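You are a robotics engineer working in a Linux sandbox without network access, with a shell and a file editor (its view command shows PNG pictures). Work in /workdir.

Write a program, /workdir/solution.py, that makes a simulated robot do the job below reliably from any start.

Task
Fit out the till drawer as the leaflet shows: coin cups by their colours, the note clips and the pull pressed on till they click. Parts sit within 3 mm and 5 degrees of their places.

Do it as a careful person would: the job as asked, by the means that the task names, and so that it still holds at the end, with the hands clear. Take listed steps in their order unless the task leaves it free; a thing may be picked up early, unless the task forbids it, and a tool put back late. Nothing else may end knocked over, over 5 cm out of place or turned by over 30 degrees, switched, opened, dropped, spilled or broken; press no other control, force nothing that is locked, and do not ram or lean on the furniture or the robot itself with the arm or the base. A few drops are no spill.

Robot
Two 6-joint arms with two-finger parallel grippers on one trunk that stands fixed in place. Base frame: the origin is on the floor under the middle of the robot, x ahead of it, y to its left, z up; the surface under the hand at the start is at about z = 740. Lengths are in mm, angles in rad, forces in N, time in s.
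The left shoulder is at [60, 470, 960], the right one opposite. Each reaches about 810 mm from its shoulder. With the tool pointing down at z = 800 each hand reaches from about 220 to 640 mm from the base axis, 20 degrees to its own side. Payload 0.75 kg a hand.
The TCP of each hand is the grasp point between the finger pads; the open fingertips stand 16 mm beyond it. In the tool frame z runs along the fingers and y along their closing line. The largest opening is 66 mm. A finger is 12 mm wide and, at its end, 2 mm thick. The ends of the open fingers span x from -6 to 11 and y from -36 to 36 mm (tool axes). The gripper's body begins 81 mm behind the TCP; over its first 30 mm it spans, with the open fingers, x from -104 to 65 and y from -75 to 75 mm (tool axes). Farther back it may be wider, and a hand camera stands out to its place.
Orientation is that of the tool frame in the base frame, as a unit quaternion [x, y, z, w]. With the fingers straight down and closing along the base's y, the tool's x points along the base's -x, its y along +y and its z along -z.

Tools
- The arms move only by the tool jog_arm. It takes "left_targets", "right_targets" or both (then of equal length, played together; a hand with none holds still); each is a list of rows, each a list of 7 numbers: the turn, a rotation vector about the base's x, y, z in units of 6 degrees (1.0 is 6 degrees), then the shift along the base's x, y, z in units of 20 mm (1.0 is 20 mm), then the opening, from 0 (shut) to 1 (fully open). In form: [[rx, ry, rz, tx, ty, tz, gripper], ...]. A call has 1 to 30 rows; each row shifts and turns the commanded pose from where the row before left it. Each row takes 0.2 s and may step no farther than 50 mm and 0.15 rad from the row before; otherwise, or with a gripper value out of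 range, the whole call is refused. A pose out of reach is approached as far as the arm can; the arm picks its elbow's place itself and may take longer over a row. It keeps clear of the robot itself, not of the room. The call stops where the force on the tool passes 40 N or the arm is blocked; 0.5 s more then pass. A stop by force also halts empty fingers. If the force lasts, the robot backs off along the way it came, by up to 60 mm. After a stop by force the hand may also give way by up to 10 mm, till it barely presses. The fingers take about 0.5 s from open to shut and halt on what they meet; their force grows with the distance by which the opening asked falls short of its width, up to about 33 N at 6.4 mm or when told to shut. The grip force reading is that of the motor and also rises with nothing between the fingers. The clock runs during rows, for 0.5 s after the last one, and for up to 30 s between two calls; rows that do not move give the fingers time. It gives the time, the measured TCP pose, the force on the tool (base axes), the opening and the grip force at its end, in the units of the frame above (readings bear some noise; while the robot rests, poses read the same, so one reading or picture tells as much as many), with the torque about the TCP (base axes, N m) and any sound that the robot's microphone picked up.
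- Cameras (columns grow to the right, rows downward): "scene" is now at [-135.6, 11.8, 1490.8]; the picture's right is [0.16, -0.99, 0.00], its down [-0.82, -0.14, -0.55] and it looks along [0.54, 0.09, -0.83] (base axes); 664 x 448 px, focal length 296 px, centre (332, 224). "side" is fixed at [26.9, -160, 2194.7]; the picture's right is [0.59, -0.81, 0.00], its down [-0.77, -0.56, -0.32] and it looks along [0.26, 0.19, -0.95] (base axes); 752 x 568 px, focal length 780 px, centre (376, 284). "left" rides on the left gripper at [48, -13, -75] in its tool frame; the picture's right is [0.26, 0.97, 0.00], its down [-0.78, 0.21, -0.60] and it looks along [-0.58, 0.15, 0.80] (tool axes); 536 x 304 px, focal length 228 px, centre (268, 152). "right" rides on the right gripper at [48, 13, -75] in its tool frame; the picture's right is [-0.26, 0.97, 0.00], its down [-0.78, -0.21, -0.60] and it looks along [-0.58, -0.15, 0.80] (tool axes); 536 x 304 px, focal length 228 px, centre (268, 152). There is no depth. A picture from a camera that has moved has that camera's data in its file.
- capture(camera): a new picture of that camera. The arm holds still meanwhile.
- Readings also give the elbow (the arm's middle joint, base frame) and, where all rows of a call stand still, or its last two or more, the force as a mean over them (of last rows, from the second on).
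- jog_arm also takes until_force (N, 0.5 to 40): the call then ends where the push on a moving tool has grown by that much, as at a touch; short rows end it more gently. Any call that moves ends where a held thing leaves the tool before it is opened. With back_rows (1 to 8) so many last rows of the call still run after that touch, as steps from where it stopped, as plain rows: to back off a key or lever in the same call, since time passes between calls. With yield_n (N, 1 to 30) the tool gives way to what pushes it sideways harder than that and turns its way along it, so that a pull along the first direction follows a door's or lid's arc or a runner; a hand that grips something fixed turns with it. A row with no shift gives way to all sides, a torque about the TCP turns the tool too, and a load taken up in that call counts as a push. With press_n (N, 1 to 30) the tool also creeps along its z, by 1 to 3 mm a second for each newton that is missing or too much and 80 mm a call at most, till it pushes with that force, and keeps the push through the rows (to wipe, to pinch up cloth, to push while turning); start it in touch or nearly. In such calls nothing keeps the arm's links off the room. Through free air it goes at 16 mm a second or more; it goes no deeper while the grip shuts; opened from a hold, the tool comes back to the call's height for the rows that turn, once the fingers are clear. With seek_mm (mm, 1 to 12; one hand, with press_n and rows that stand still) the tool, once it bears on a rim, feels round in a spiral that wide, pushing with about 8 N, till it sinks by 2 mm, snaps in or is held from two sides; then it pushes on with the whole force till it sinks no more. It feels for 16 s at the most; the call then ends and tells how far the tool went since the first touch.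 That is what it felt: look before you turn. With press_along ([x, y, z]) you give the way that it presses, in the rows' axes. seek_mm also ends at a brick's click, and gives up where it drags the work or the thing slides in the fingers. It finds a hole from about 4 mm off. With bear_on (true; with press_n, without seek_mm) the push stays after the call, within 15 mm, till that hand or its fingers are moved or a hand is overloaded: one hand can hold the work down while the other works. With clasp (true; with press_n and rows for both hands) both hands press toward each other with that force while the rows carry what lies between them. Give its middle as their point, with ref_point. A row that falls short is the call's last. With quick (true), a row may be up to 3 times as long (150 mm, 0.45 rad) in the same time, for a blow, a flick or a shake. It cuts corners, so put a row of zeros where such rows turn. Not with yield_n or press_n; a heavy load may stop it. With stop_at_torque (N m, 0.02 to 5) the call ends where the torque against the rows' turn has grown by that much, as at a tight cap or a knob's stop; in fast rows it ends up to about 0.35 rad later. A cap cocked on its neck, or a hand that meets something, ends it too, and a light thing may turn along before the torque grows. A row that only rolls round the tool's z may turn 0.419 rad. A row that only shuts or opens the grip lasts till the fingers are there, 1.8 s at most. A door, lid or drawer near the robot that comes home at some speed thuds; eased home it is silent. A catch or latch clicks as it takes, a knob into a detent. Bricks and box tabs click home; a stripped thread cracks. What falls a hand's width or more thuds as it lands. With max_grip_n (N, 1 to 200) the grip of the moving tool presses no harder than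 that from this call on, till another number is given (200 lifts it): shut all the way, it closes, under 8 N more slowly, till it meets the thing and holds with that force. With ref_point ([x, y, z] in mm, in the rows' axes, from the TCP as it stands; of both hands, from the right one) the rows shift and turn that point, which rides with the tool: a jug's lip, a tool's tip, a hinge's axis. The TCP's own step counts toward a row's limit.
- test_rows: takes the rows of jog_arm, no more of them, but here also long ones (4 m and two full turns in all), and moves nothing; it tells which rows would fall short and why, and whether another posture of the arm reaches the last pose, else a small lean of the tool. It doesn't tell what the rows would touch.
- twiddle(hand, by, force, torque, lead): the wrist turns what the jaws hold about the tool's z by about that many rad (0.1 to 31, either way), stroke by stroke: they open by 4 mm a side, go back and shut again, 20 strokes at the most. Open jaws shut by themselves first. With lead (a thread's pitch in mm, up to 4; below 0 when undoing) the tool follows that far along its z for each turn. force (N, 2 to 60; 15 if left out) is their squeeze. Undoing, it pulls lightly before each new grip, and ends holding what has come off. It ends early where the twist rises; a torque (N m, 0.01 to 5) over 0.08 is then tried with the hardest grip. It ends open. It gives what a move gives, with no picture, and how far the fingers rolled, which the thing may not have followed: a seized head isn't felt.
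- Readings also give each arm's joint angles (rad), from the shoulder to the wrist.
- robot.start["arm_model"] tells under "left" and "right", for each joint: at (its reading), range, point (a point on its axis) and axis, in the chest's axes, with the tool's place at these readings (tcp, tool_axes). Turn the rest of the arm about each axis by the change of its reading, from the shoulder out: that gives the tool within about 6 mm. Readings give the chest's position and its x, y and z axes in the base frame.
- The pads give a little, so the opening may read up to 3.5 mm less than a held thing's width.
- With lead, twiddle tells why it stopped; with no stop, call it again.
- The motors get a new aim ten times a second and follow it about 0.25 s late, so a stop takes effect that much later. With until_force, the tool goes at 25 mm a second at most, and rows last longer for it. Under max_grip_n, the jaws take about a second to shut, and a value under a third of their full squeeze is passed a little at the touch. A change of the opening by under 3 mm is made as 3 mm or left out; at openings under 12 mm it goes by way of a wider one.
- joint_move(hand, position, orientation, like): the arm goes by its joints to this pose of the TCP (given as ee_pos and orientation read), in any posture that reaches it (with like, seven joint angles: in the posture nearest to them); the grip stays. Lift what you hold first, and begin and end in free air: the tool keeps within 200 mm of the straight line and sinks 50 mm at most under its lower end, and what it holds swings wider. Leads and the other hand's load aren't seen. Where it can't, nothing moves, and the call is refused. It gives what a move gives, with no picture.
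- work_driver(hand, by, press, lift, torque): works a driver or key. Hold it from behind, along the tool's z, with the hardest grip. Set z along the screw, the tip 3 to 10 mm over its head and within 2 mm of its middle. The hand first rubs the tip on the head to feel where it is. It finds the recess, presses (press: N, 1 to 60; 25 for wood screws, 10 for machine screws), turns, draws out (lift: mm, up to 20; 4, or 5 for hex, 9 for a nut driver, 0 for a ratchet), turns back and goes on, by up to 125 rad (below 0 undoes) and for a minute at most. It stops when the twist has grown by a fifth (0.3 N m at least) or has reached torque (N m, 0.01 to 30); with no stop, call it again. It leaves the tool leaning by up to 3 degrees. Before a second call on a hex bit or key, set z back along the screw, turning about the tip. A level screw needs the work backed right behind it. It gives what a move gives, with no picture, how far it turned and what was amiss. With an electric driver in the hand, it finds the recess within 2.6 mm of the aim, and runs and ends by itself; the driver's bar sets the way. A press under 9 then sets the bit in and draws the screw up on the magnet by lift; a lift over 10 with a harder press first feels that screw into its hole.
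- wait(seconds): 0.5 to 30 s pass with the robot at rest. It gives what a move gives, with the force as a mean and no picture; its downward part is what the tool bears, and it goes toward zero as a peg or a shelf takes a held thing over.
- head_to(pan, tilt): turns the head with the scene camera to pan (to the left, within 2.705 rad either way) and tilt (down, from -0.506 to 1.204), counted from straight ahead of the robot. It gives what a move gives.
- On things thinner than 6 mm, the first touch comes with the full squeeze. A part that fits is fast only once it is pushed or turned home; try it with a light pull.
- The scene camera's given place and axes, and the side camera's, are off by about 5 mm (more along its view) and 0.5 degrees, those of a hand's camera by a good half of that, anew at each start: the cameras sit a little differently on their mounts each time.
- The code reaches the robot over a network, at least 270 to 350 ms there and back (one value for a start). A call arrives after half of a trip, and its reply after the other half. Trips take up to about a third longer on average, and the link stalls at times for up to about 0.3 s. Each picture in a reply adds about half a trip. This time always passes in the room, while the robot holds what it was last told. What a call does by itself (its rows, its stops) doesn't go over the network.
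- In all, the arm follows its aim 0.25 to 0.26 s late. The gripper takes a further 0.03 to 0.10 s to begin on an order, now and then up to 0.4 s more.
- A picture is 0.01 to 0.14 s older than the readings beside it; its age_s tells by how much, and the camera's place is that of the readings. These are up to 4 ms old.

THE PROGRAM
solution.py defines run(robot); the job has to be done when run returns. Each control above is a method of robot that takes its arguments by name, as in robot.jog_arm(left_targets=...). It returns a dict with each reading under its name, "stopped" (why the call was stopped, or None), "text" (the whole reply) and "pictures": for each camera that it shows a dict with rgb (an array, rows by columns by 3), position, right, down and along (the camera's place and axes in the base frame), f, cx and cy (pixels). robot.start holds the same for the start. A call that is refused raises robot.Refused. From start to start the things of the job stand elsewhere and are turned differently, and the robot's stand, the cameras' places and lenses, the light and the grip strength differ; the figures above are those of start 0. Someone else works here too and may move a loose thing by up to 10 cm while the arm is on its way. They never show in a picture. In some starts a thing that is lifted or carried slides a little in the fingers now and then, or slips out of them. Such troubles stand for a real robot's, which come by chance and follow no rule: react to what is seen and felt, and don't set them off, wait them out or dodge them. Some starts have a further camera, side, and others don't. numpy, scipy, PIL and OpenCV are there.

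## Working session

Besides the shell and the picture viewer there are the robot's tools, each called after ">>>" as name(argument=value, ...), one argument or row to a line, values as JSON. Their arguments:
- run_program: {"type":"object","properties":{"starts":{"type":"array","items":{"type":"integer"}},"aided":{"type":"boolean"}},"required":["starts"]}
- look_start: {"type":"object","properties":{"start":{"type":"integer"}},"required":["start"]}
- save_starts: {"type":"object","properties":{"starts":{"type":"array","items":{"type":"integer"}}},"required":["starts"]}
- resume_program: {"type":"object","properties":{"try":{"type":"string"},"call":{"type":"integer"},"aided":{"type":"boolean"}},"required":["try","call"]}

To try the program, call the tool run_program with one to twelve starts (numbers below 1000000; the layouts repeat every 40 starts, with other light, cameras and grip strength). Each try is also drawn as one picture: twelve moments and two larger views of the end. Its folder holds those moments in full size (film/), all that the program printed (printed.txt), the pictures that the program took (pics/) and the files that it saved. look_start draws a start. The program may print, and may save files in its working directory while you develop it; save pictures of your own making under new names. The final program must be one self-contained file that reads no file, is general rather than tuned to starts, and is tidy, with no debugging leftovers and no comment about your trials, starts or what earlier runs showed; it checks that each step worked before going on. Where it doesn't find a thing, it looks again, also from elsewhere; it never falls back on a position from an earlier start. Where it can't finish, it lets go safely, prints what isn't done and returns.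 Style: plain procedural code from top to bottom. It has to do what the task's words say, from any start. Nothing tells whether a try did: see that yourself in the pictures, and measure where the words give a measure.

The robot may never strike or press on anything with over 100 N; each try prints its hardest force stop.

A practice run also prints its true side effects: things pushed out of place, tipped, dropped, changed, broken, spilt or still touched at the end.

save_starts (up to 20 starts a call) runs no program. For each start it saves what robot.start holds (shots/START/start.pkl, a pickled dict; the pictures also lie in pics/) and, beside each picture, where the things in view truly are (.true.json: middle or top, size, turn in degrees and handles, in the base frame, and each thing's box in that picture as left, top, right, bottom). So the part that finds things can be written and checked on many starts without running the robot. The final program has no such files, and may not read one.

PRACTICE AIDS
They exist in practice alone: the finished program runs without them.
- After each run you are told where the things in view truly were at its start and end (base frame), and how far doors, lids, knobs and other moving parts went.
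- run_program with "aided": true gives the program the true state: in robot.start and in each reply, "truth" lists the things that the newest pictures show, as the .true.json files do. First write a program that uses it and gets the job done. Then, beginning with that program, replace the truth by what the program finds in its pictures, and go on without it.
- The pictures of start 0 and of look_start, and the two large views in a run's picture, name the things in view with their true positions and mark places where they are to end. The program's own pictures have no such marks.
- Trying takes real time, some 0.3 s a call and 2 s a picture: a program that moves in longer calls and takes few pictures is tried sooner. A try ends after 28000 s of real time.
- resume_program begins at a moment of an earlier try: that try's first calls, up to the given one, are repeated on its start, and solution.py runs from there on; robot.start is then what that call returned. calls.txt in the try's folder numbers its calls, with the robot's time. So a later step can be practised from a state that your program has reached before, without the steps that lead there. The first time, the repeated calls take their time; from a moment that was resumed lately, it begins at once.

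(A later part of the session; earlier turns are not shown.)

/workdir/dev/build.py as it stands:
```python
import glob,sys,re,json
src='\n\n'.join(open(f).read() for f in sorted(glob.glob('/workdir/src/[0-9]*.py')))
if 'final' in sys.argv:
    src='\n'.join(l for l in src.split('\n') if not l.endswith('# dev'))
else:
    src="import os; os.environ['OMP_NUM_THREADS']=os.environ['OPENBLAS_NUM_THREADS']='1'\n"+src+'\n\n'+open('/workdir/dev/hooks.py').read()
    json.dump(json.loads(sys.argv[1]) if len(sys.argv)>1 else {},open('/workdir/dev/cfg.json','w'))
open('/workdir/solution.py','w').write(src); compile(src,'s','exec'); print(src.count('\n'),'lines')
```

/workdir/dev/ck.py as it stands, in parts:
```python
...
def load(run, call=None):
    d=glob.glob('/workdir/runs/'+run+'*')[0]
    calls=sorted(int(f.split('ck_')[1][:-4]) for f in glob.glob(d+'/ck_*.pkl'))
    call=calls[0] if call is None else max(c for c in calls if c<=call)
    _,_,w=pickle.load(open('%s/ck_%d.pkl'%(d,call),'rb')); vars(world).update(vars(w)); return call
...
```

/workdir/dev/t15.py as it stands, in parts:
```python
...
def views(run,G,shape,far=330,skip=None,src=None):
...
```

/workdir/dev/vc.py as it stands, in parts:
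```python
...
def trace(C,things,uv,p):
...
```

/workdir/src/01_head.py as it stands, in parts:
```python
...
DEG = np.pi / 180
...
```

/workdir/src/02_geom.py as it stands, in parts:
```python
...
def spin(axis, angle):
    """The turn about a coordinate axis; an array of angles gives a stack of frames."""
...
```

```bash
cd /workdir && for s in 225 226 227 228 229 230 231 232 233 234 235 236; do echo == $s; awk '/STEP 18/{f=1} f' runs/058_start$s/trace.txt | grep "aim \[\|height \[\|pressed [0-9-]" | awk '/aim/{a=$0;next} /pressed/{p=$0;next} {if(a!=""){print a; print "      " $0 "   " p}; a=""}' | cut -c1-160; done; sed -n 1,213p src/09_move.py; grep -n "pull" -A3 src/11_kinds.py
```

```text
== 225
1311 2786 aim [ -0.75 -10.56  -1.34] [ -0.7  -10.4   -1.07]
      1315 2801 height [-3.55 -4.17 -2.24] [-3.36 -3.58 -1.58]   1314 2801 pressed 3.93 [-7.7, -7.2, 2.9]
1356 2872 aim [ -1.18 -10.64   0.03] [ -1.09 -10.48   0.33]
      1361 2887 height [-0.99 -3.28  0.16] [-0.75 -2.8   0.83]   1359 2887 pressed 3.46 [-8.3, -7.8, 4.3]
== 226
1092 2296 aim [ -0.43 -11.34   0.1 ] [ -0.28 -10.97   0.17]
      1096 2311 height [ 0.59 -1.34  1.83] [ 0.86 -1.17  3.16]   1095 2311 pressed 1.68 [-7.6, -9.3, 5.4]
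== 227
990 2072 aim [ -0.78 -10.9    0.34] [ -0.61 -10.47   0.65]
      995 2087 height [-0.14 -2.31  1.73] [-0.09 -2.17  1.74]   993 2087 pressed 2.49 [-6.1, -8.3, 3.2]
== 228
1107 2397 aim [  0.09 -11.11   0.72] [  0.15 -11.01   0.87]
      1112 2413 height [-0.21 -6.17 -0.35] [ 0.05 -5.56  0.01]   1110 2413 pressed 5.51 [-5.4, 9.3, 0.5]
1135 2443 aim [ -0.59 -10.02  -0.53] [-0.53 -9.94 -0.21]
      1140 2459 height [ 0.31 -5.93 -2.07] [ 0.52 -5.59 -1.48]   1138 2459 pressed 5.26 [-5.2, 10.3, 1.2]
1159 2484 aim [ -0.16 -10.32   0.46] [ -0.16 -10.3    0.51]
      1164 2499 height [ 1.9  -6.52 -2.15] [ 2.07 -6.19 -1.35]   1162 2499 pressed 6.42 [-1.7, -1.1, 1.1]
1231 2636 aim [  0.35 -11.11   0.45] [  0.51 -10.63   0.61]
      1236 2651 height [ 0.78 -5.42 -0.95] [ 0.91 -5.09 -0.62]   1234 2651 pressed 4.88 [-7.4, 12.1, 1.0]
1253 2672 aim [  0.51 -10.85  -0.84] [  0.54 -10.74  -0.76]
      1258 2687 height [ 0.46 -4.87 -0.41] [ 2.76 -4.65  8.39]   1256 2687 pressed 3.54 [-5.4, 8.3, 2.3]
== 229
1330 2788 aim [ -0.47 -10.96  -0.65] [ -0.3  -10.55  -0.27]
      1335 2803 height [ 0.58 -2.46  0.45] [ 0.75 -2.16  1.2 ]   1333 2803 pressed 2.48 [-5.4, -4.4, 3.1]
== 230
1066 2198 aim [ -0.37 -11.1   -0.94] [ -0.32 -10.99  -0.89]
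      1070 2213 height [-0.77 -1.8   0.88] [-0.61 -1.39  1.11]   1069 2213 pressed 1.43 [-5.5, -8.8, 3.5]
== 231
1040 2144 aim [  0.05 -11.34  -0.42] [  0.18 -11.22   0.18]
      1045 2160 height [ 0.65 -1.81  0.88] [ 0.79 -1.48  1.37]   1043 2160 pressed 2.45 [-7.6, -8.1, 4.2]
== 232
1210 2632 aim [-0.37 -9.96 -0.51] [-0.18 -9.5  -0.41]
      1215 2647 height [ 0.17 -1.77  0.62] [ 0.33 -1.21  1.16]   1213 2647 pressed 2.46 [7.3, -3.0, -3.9]
== 233
1173 2469 aim [ -0.43 -11.18  -0.99] [ -0.18 -10.56  -0.82]
      1178 2484 height [ 0.66 -1.85  1.65] [ 0.73 -1.67  2.09]   1176 2484 pressed 2.11 [13.1, -4.3, 0.0]
== 234
917 1944 aim [  0.42 -11.23  -0.88] [  0.49 -11.11  -0.63]
      922 1960 height [ 4.57 -5.3   2.05] [ 5.01 -5.14  4.15]   920 1960 pressed 5.04 [-7.8, 12.1, 2.5]
970 2055 aim [ -0.16 -12.6   -0.5 ] [  0.03 -12.16  -0.23]
      974 2070 height [ 1.8  -5.38  0.78] [ 1.97 -5.03  1.3 ]   973 2070 pressed 5.07 [-6.0, 9.4, 3.1]
991 2097 aim [  0.03 -11.26   0.21] [  0.08 -11.16   0.26]
      996 2113 height [ 2.25 -6.8  -0.91] [ 2.69 -6.58  1.13]   994 2113 pressed 6.73 [-8.3, 9.7, 3.0]
1011 2131 aim [  0.51 -11.56   1.46] [  0.58 -11.46   1.72]
      1016 2147 height [ 1.35 -5.34 -0.06] [ 1.5  -4.94  0.14]   1014 2147 pressed 4.92 [-5.5, 8.3, 0.7]
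1031 2165 aim [  0.04 -11.04  -2.05] [  0.06 -10.96  -1.94]
      1036 2181 height [ 2.2  -6.5  -1.18] [ 2.47 -5.72 -0.71]   1034 2181 pressed 6.09 [-4.9, 7.6, 7.5]
1051 2200 aim [  0.9 -10.9  -0.3] [  1.1  -10.43  -0.07]
      1056 2215 height [ 0.91 -5.87 -0.17] [ 1.33 -5.14  1.04]   1054 2215 pressed 4.83 [-4.9, 8.6, 0.9]
1071 2233 aim [ -1.31 -12.61  -0.53] [ -1.22 -12.47  -0.29]
      1076 2250 height [ 0.64 -5.2   0.83] [ 0.89 -4.72  1.52]   1074 2250 pressed 4.66 [-6.0, 8.0, 3.3]
1108 2307 aim [  0.51 -12.36  -0.71] [  0.7  -11.93  -0.43]
      1113 2323 height [ 0.53 -4.52  1.58] [ 0.8  -3.87  2.22]   1111 2323 pressed 4.36 [-7.5, 11.6, 3.4]
== 235
959 1978 aim [  0.37 -10.68   0.15] [  0.52 -10.31   0.32]
      964 1994 height [ 0.83 -5.69  2.79] [ 1.18 -4.79  3.07]   962 1994 pressed 5.45 [11.7, -5.8, -2.9]
988 2045 aim [ -0.4  -11.04  -0.62] [ -0.3  -10.79  -0.16]
      993 2060 height [ 0.93 -6.05  4.45] [ 1.12 -5.51  4.92]   991 2060 pressed 5.83 [3.7, -0.1, -2.5]
1012 2086 aim [  0.01 -11.14   1.49] [  0.06 -11.09   1.7 ]
      1017 2102 height [-0.28 -6.35  6.62] [-0.08 -5.82  6.82]   1015 2102 pressed 6.58 [4.4, -0.3, -2.3]
1034 2125 aim [ -0.19 -11.04  -1.17] [ -0.08 -10.74  -1.09]
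      1039 2140 height [ 1.25 -5.44  1.94] [ 1.35 -5.19  2.09]   1037 2140 pressed 5.08 [9.1, -4.2, -3.3]
1054 2157 aim [  1.57 -10.3   -0.36] [  1.73 -10.07   0.35]
      1059 2173 height [ 2.41 -6.57  3.35] [ 2.92 -5.27  3.85]   1057 2173 pressed 6.38 [2.9, 0.2, -3.2]
1078 2197 aim [ -1.44 -10.81  -0.72] [ -1.39 -10.75  -0.45]
      1083 2212 height [ 1.3  -6.16  1.5 ] [ 1.77 -5.75  3.52]   1081 2212 pressed 5.07 [6.9, -2.4, -2.1]
1115 2276 aim [  0.2  -11.55  -0.33] [  0.43 -11.06   0.15]
      1120 2292 height [ 0.63 -4.94  0.97] [ 0.83 -4.45  1.4 ]   1118 2292 pressed 4.49 [10.2, -4.5, -3.8]
== 236
1039 2157 aim [ -0.14 -10.85  -0.56] [ -0.06 -10.56  -0.37]
      1043 2172 height [-0.33 -1.21 -0.02] [-0.09 -0.61  0.33]   1042 2172 pressed 1.94 [-6.3, -7.2, 3.4]
# ---------------------------------------------------------------- moving the arms

# For each joint: by how many rad friction holds it back, and how many N mm a rad of lag gives.
FRICTION, STIFFNESS = np.array([5, 10.5, 6, 2.5, 2.5, 3.5]) / 1000, np.array([90, 200, 200, 55, 108, 30]) * 1000


class Trouble(Exception):
    """Something did not go as it should."""


def complain(trouble):
    dev_note('TROUBLE', trouble)  # dev
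    if str(trouble) != world.last_trouble:
        print('Trouble:', trouble)
    world.last_trouble = str(trouble)


def lose(thing):
    """Forgets where a thing is."""
    thing.last, arm = pose(thing), arm_of(thing)
    thing.parent, thing.M, world.unsought = None, None, True
    if arm:
        arm.held = None


def start_anew(arm):
    """Counts from where the arm stands, as the aim of its motors is no longer known."""
    arm.want, arm.aim, arm.synced = arm.q, arm.q + arm.sag + FRICTION * arm.way, False


def send(*moves, **options):
    """Plays rows; each move is (arm, rows)."""
    count = max(len(rows) for _, rows in moves)
    try:
        reply = world.robot.jog_arm(**{arm.name + '_targets': rows + standing(arm, count - len(rows))[1] for arm, rows in moves}, **options)
    except world.robot.Refused as refusal:
        reply = dict(stopped=str(refusal))
        dev_note('MARK', 'REFUSED', refusal)  # dev
    else:
        take_readings(reply)
    short = 'out of reach' in reply.get('text', '')
    far_off = short and any(norm(gap(arm.M, wanted(arm))[:3]) > 15 for arm, _ in moves)
    for arm, _ in moves:
        if reply['stopped'] or short or 'press_n' in options:
            start_anew(arm)
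    for arm in world.arms:
        if arm.held and arm.width < arm.held.width - 1.5:
            lose(arm.held)
            raise Trouble('a part slipped out of the fingers')
    if (reply['stopped'] or far_off) and 'press_n' not in options:
        raise Trouble(reply['stopped'] or 'a hand cannot reach that far')


def rows_to(arm, aims):
    """The rows that give the joints these aims, one after the other."""
    frames, rows = forward(arm.side, np.transpose([arm.aim, *aims])), []
    for twist in map(gap, frames, frames[1:]):
        count = int(max(norm(twist[:3]) / 49, norm(twist[3:]) / .148)) + 1
        rows += count * [[*twist[3:] / count / (6 * DEG), *twist[:3] / count / 20, arm.opening / 66]]
    arm.aim, arm.parked = aims[-1], False
    return rows


def rows_along(arm, path):
    """The rows that lead the joints through a path. Their aims run ahead by what friction and weight take from them."""
    aims = []
    for q in path - arm.offset - arm.slack:
        arm.way, arm.want = np.clip(arm.way + (q - arm.want) / .0005, -1, 1), q
        aims.append(q + arm.sag + FRICTION * arm.way)
    return rows_to(arm, aims)


def pad_levers(arm):
    return joint_twists(arm.side, arm.q, apply(forward(arm.side, arm.q), PAD))[:3]


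def shove(arm, force):
    """The move that lets a tool, where it is held up, bear with a force for a moment."""
    step = force @ pad_levers(arm) / STIFFNESS
    return arm, rows_to(arm, arm.aim + np.outer([.33, .67, 1, 1, 1, .67, .33, 0], step))


def bearing(arm, way):
    """The direction in which the soft arm must be led, where its tool is held up, to bear straight along the way."""
    return unit(pad_levers(arm) @ (way @ pad_levers(arm) / STIFFNESS))


def learn_sag(arm, share):
    """Takes that share of the joints' miss for sag."""
    missed = share * (arm.want - arm.q)
    arm.want, arm.sag = arm.want - missed, arm.sag + missed


def jog(arm, path, learning=1., **options):
    """Goes through a path of the joints."""
    rows = rows_along(arm, path)
    for k in range(0, len(rows), 30):
        send((arm, rows[k:k + 30]), **options)
    dev_jog(arm, not learning)  # dev
    learn_sag(arm, learning)


def standing(arm, count=1):
    return arm, count * [[0] * 6 + [arm.opening / 66]]


def set_fingers(arm, opening, **options):
    arm.opening = min(opening, 66.)
    send(standing(arm), **options)


def press(arm, way, force, reach):
    """Goes on along a direction, by that many mm or so, till the tool pushes with the force."""
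    ahead = forward(arm.side, backward(arm.side, shift(*20 * way) @ arm.M) - arm.offset - arm.slack)
    way = unit(gap(forward(arm.side, arm.q), ahead)[:3])
    send(standing(arm, min(30, 8 + int(reach / 3))), press_n=force, press_along=way.tolist())


def paced(side, path, pace):
    """Cuts a path into rows of about that many mm, with a gentle start and end."""
    frames = forward(side, path.T)
    done = np.cumsum([0] + [max(norm(twist[:3]), 300 * norm(twist[3:]), 1e-6) for twist in map(gap, frames, frames[1:])])
    steps = np.r_[.5, np.ones(int(done[-1] / pace)), .5]
    return np.transpose([np.interp(np.cumsum(steps) / steps.sum() * done[-1], done, q) for q in path.T])


def between(start, goal, count=12):
    twist, shares = gap(start, goal), np.linspace(0, 1, count)[:, None]
    frames = np.tile(start, (count, 1, 1))
    frames[:, :3, :3] = Rotation.from_rotvec(shares * twist[3:]).as_matrix() @ start[:3, :3]
    frames[:, :3, 3] += shares * twist[:3]
    return frames


def wanted(arm):
    """The tool frame that was last asked for; in free air, the one that was reached."""
    return forward(arm.side, arm.want + arm.offset + arm.slack)


def slide(arm, M, pace=12, **options):
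    """Leads the tool straight to a frame."""
    path = backward(arm.side, between(wanted(arm), M))
    if np.abs(np.diff(path, axis=0)).max() > .4:
        raise Trouble('the wrist would have to turn over')
    jog(arm, paced(arm.side, np.clip(path, JOINT_LOW - .1, JOINT_HIGH + .1), pace), **options)


def settle(arm, M, way, learning):
    """Draws back and comes to a tool frame along a direction, so that each joint has taken up its friction."""
    if norm(gap(arm.M, M) * [1, 1, 1, 150, 150, 150]) > 80:
        raise Trouble('the hand is too far from where it should be')
    q = backward(arm.side, M)
    back = backward(arm.side, shift(*-14 * way) @ M) - q
    back = np.copysign(np.maximum(np.abs(back), [.012, .022, .018, .016, .016, .02]), back)
    jog(arm, q + np.outer([1, *np.linspace(1, 0, 8)], back), learning)


def lift(arm, height=HOVER):
    slide(arm, shift(z=height) @ arm.M, 15)


def keeps_over_table(arm, path):
    """Whether a held part comes no nearer to the table's edge on the way than it has to."""
    inside = over_table((forward(arm.side, path.T) @ arm.held.M)[:, :3, 3]) if arm.held else [np.inf]
    return min(inside) > min(inside[0], inside[-1], 100) - 8


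def route(arm, goal):
    """A path of the joints that keeps clear of everything."""
    start = backward(arm.side, arm.M)
    ends = arm_room(arm, np.array([start, goal]))
    for attempt in range(60):
        stops = [start, goal]
        if attempt:
            rise = shift(*rng.normal(size=2) * 2 * attempt, rng.uniform(15, 40 + 12 * min(attempt, 16)))
            first, last = (backward(arm.side, rise @ forward(arm.side, q)) for q in stops)
            middle = (first + last) / 2 + rng.normal(size=6) * min(.015 * attempt, .5)
            stops[1:1] = np.clip([first, middle, last], np.maximum(JOINT_LOW, [-9, -9, .65, -9, -9, -9]), JOINT_HIGH)
        path = np.vstack([np.linspace(a, b, 10) for a, b in zip(stops, stops[1:])])
        probes = paced(arm.side, path, 25)
        ahead = 25 * np.arange(len(probes))
        needed = np.minimum(20, np.minimum(ends[0] + .1 * ahead, ends[1] + .1 * ahead[::-1]) - 2)
        if (attempt > 30 or keeps_over_table(arm, path)) and (arm_room(arm, probes) > needed).all():
            return path
    raise Trouble('no clear way for the %s arm' % arm.name)


def joint_move(arm, M):
    """After this, the aim that the motors follow is known."""
    aim, before = backward(arm.side, M), arm.q
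    try:
        take_readings(world.robot.joint_move(hand=arm.name, position=M[:3, 3].tolist(), like=np.insert(aim, 2, 0).tolist(),
                                             orientation=Rotation.from_matrix(M[:3, :3]).as_quat().tolist()))
    except world.robot.Refused:
        return
    arm.aim, arm.want, arm.way, arm.synced = aim, arm.q, np.clip((arm.q - before) / .005, -1, 1), True
    arm.sag = arm.aim - arm.q - FRICTION * arm.way


def travel(arm, M):
    if not arm.synced:
        joint_move(arm, shift(z=8) @ forward(arm.side, arm.q))
    jog(arm, paced(arm.side, route(arm, backward(arm.side, M)), 32 if arm.held else 42))


def parking(arm):
    return shift(330, 560 * arm.side, 1000) @ spin(Z, 30 * DEG * arm.side) @ spin(Y, np.pi)


def park(arm):
    if not arm.parked:
        travel(arm, parking(arm))
        arm.parked = True
78:    kinds.append(make_kind('pull', pull_shape(), sites, upright + flat[1:], alike=half[1:2], entry=8, guided=5, push=0, snaps=True))
79-    return {kind.name: kind for kind in kinds}
80-
81-
--
85:    The pull leans out a little, which keeps the inner finger off the front."""
86-    ex, ey, ez = np.eye(3)
87-    places = []
88-
--
106:    add('pull', shift(0, FRONT_SLOT, FLOOR + 23) @ spin(X, 3 * DEG) @ shift(y=-13), ey)
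107-    return places
108-
109-
```

```bash
cd /workdir && grep -n "def pull_shape" -A10 src/04_shapes.py; grep -n "def front_shape" -A14 src/04_shapes.py; cd dev; cat > u2.py <<'E'
from lib import *
import re
for s in range(225,237):
    d='/workdir/runs/058_start%d'%s
    V={}
    with open(d+'/views.pkl','rb') as f:
        while True:
            try: v=pickle.load(f); V[v['call']]=v
            except EOFError: break
    L=open(d+'/trace.txt').read().split('STEP 18')[1].split('\n')
    print('==',s); last=None
    def rel(c):
        for k in (c,c-1):
            if k in V and V[k]['truth']:
                T={t['name']:t for t in V[k]['truth']}
                if 'brass pull' in T and 'oak front' in T:
                    p,f=T['brass pull'],T['oak front']
                    r=spin(Z,-f['yaw']*DEG)[:3,:3]@(np.array(p['centre'])-f['centre'])+[0,13,0]
                    return '%s yaw%.0f tilt%s'%(r.round(1),(p['yaw']-f['yaw']+90)%180-90,p['tilt'])
    for l in L:
        if ' aim [' in l: last=l
        if ' height [' in l and last:
            print('  aim true',rel(int(last.split()[0])),'| after true',rel(int(l.split()[0])),'est',l.split('height')[1]); last=None
        if 'MARK P12' in l: print('   squeeze')
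E
python3 u2.py
```

```text
55:def pull_shape():
56-    """The pegs point to +y; the posts end at y = 7."""
57-    bar = [(-10 + y * a, z * b) for y, z in [(5, 6), (3, 7.8)] for a in (-1, 1) for b in (-1, 1)]
58-    return solid([prism(bar, X, -38, 38)] + [block(x - 6, x + 6, -5, 7, -6, 6) for x in (-24, 24)]
59-                 + [prism(octagon(x, 0, 2.8), Y, 7, 15) for x in (-24, 24)], 'brass')
60-
61-
62-def rail_shape():
63-    return solid([block(-107, 107, -4.6, 4.6, 0, 27.3), block(-107, 107, 4.6, 34, 0, 4.3)], 'green')
64-
65-
37:def front_shape():
38-    """Origin in the middle; the holes face -y."""
39-    return solid([block(-145, 145, -6, 6, -23, 23)], 'oak', holes=[prism(octagon(x, 0, 4), Y, -6.1, -5) for x in (-24, 24)])
40-
41-
42-def cup_shape(colour):
43-    """Origin in the middle."""
44-    return solid([block(-16, 16, -24.5, 24.5, -20, -17)] + [block(13 * s, 16 * s, -24.5, 24.5, -17, 20) for s in (-1, 1)]
45-                 + [block(-13, 13, 21.5 * s, 24.5 * s, -17, 20) for s in (-1, 1)], colour)
46-
47-
48-def clip_shape():
49-    """Origin between the jaws' roots; the tongue points to -y."""
50-    bends = [(-8.2, 3.3), (-77, -25.4), (-89.3, -21.8)]
51-    tongue = [prism([(y, z + t) for y, z in bends[k:k + 2] for t in (-1.45, 1.45)], X, -8.1, 8.1) for k in (0, 1)]
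== 225
  aim true [ -0.2 -10.3  -3. ] yaw0 tilt93 | after true [-3.4 -7.6 -4. ] yaw0 tilt93 est  [-3.55 -4.17 -2.24] [-3.36 -3.58 -1.58]
   squeeze
  aim true [ -1.  -11.6  -2. ] yaw0 tilt93 | after true [-0.3 -4.  -1. ] yaw0 tilt94 est  [-0.99 -3.28  0.16] [-0.75 -2.8   0.83]
   squeeze
== 226
  aim true [  0.3 -11.   -3. ] yaw0 tilt94 | after true [-0.2 -2.  -1. ] yaw0 tilt93 est  [ 0.59 -1.34  1.83] [ 0.86 -1.17  3.16]
   squeeze
== 227
  aim true [  0.1 -11.2  -1. ] yaw0 tilt93 | after true [ 0.2 -2.1  0. ] yaw0 tilt92 est  [-0.14 -2.31  1.73] [-0.09 -2.17  1.74]
   squeeze
== 228
  aim true [  0.9 -10.5  -1. ] yaw0 tilt94 | after true [-0.2 -5.2 -2. ] yaw0 tilt95 est  [-0.21 -6.17 -0.35] [ 0.05 -5.56  0.01]
  aim true [ -1.  -10.2  -1. ] yaw0 tilt94 | after true [ 0.6 -6.4 -2. ] yaw0 tilt95 est  [ 0.31 -5.93 -2.07] [ 0.52 -5.59 -1.48]
  aim true [ -0.2 -11.3   0. ] yaw0 tilt95 | after true [ 2.6 -6.8 -3. ] yaw0 tilt94 est  [ 1.9  -6.52 -2.15] [ 2.07 -6.19 -1.35]
  aim true [  1.  -10.2  -1. ] yaw0 tilt93 | after true [ 1.3 -6.1 -2. ] yaw0 tilt93 est  [ 0.78 -5.42 -0.95] [ 0.91 -5.09 -0.62]
  aim true [  1.2 -11.2  -2. ] yaw0 tilt93 | after true [ 0.2 -5.2 -1. ] yaw0 tilt94 est  [ 0.46 -4.87 -0.41] [ 2.76 -4.65  8.39]
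   squeeze
== 229
  aim true [ -0.9 -11.1  -2. ] yaw0 tilt93 | after true [ 0.2 -2.1 -1. ] yaw0 tilt93 est  [ 0.58 -2.46  0.45] [ 0.75 -2.16  1.2 ]
   squeeze
== 230
  aim true [ -0.4 -11.2  -2. ] yaw0 tilt93 | after true [-0.1 -2.1 -1. ] yaw0 tilt93 est  [-0.77 -1.8   0.88] [-0.61 -1.39  1.11]
   squeeze
== 231
  aim true [ -0.1 -10.5  -1. ] yaw0 tilt93 | after true [ 0.2 -2.3 -1. ] yaw0 tilt92 est  [ 0.65 -1.81  0.88] [ 0.79 -1.48  1.37]
   squeeze
== 232
  aim true [-1.8 -9.  -2. ] yaw0 tilt93 | after true [ 0.5 -2.   0. ] yaw0 tilt92 est  [ 0.17 -1.77  0.62] [ 0.33 -1.21  1.16]
   squeeze
== 233
  aim true [  0.3 -11.1  -2. ] yaw0 tilt93 | after true [-0. -2.  0.] yaw0 tilt92 est  [ 0.66 -1.85  1.65] [ 0.73 -1.67  2.09]
   squeeze
== 234
  aim true [ -0.7 -11.1  -3. ] yaw-1 tilt93 | after true [ 1. -6. -1.] yaw-1 tilt94 est  [ 4.57 -5.3   2.05] [ 5.01 -5.14  4.15]
  aim true [  0.4 -13.   -3. ] yaw0 tilt94 | after true [ 1. -6. -2.] yaw0 tilt94 est  [ 1.8  -5.38  0.78] [ 1.97 -5.03  1.3 ]
  aim true [ -0.7 -12.1  -2. ] yaw0 tilt94 | after true [ 2.  -6.9 -2. ] yaw0 tilt94 est  [ 2.25 -6.8  -0.91] [ 2.69 -6.58  1.13]
  aim true [  0.3 -12.   -1. ] yaw-1 tilt94 | after true [-0.1 -5.  -2. ] yaw0 tilt94 est  [ 1.35 -5.34 -0.06] [ 1.5  -4.94  0.14]
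  aim true [ -0.7 -11.1  -4. ] yaw0 tilt93 | after true [ 2.  -6.9 -3. ] yaw0 tilt94 est  [ 2.2  -6.5  -1.18] [ 2.47 -5.72 -0.71]
  aim true [  0.3 -11.   -2. ] yaw0 tilt94 | after true [ 0.7 -6.  -2. ] yaw-1 tilt94 est  [ 0.91 -5.87 -0.17] [ 1.33 -5.14  1.04]
  aim true [ -2.1 -13.1  -3. ] yaw-1 tilt94 | after true [ 0.6 -5.  -1. ] yaw-1 tilt94 est  [ 0.64 -5.2   0.83] [ 0.89 -4.72  1.52]
  aim true [ -1.1 -12.1  -3. ] yaw0 tilt93 | after true [ 0.6 -5.  -1. ] yaw-1 tilt93 est  [ 0.53 -4.52  1.58] [ 0.8  -3.87  2.22]
   squeeze
== 235
  aim true [ -0.7 -10.   -2. ] yaw0 tilt93 | after true [-0.1 -4.2  0. ] yaw1 tilt93 est  [ 0.83 -5.69  2.79] [ 1.18 -4.79  3.07]
  aim true [ -0.4 -11.4  -2. ] yaw0 tilt94 | after true [ 1.7 -6.8  1. ] yaw1 tilt94 est  [ 0.93 -6.05  4.45] [ 1.12 -5.51  4.92]
  aim true [ -1.  -12.2   4. ] yaw1 tilt93 | after true [-1.5 -9.4 10. ] yaw1 tilt92 est  [-0.28 -6.35  6.62] [-0.08 -5.82  6.82]
  aim true [ -1.  -12.2  -3. ] yaw0 tilt92 | after true [ 0.9 -6.2  1. ] yaw0 tilt92 est  [ 1.25 -5.44  1.94] [ 1.35 -5.19  2.09]
  aim true [  0.4 -12.    2. ] yaw1 tilt92 | after true [ 1.9 -8.2  4. ] yaw1 tilt91 est  [ 2.41 -6.57  3.35] [ 2.92 -5.27  3.85]
  aim true [ -0.4 -11.4  -4. ] yaw1 tilt92 | after true [ 0.9 -6.2  1. ] yaw1 tilt92 est  [ 1.3  -6.16  1.5 ] [ 1.77 -5.75  3.52]
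  aim true [  1.  -11.2  -2. ] yaw0 tilt93 | after true [ 0.7 -4.8  0. ] yaw0 tilt93 est  [ 0.63 -4.94  0.97] [ 0.83 -4.45  1.4 ]
   squeeze
== 236
  aim true [  0.1 -11.4  -1. ] yaw0 tilt92 | after true [ 0.2 -1.9  0. ] yaw1 tilt92 est  [-0.33 -1.21 -0.02] [-0.09 -0.61  0.33]
   squeeze
```

```bash
cd /workdir && sed -i 's/entry=8, guided=5, push=0, snaps=True/entry=8, guided=6, push=0, snaps=True/' src/11_kinds.py && grep -n "guided" src/*.py | cut -c1-170 && python3 dev/build.py final && cp solution.py /workdir/dev/final_v1.py && grep -c "dev" solution.py; head -22 solution.py; rm -f runs/058_*/v/*.png
```

```text
src/10_look.py:19:    """The spread of a part that is guided in its place but may stand that far out; and the frame that it is counted in."""
src/11_kinds.py:55:                   landings=upright + half[:1], alike=half[2:], unlike=half[:1], usual=0, entry=46, guided=40, push=0),
src/11_kinds.py:57:                   landings=upright + half[:1], unlike=half, usual=0, entry=34, guided=30, crossing=(13, swing)),
src/11_kinds.py:58:             board('front', front_shape(), (-90, -45, 0, 45, 90), upright + flat, unlike=half[2:], entry=46, guided=40)]
src/11_kinds.py:66:                        unlike=half[:1], tumbles=tumbles, faint=.25, entry=40, guided=37, crossing=(26, sway), pokes=pokes,
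src/11_kinds.py:74:                           landings=flat[:1], usual=2, plain=False, entry=10.5, guided=7.5, crossing=(7, sway),
src/11_kinds.py:78:    kinds.append(make_kind('pull', pull_shape(), sites, upright + flat[1:], alike=half[1:2], entry=8, guided=6, push=0, snaps=True))
src/15_seat.py:114:def is_guided(arm, place):
src/15_seat.py:115:    return is_past(arm, place, place.kind.guided)
src/15_seat.py:171:    return is_guided(arm, place) and clicked(place)
src/15_seat.py:180:        guided = is_guided(arm, place)
src/15_seat.py:181:        if guided or height(arm.held, place) > kind.entry - 3:
src/15_seat.py:183:    if not guided or kind.crossing and not interlock(arm, place):
src/15_seat.py:192:    guided = is_guided(arm, place)
src/15_seat.py:193:    if guided and kind.snaps and not clicked(place):
src/15_seat.py:197:    return guided
src/15_seat.py:237:        is_guided(arm, place)
2788 lines
0
"""Fits out the till drawer: long dividers, short dividers, front, coin cups, note clips, pull.

Every thing is a set of convex pieces. Its edges are fitted to the pictures, and one Kalman filter
keeps the places of all things together with the errors of the joints and of the cameras' mounts.
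Each part is taken, passed from hand to hand where one hand cannot do it all, seated, and checked.
Lengths are in mm and angles in rad; a frame is a 4 x 4 matrix; a twist is (shift, rotation vector).
"""
from types import SimpleNamespace as Record

import cv2
import numpy as np
from scipy.spatial import ConvexHull
from scipy.spatial.distance import cdist
from scipy.spatial.transform import Rotation

cv2.setNumThreads(1)
X, Y, Z = 0, 1, 2
DEG = np.pi / 180
rng = np.random.default_rng(1)
inv, norm = np.linalg.inv, np.linalg.norm
```

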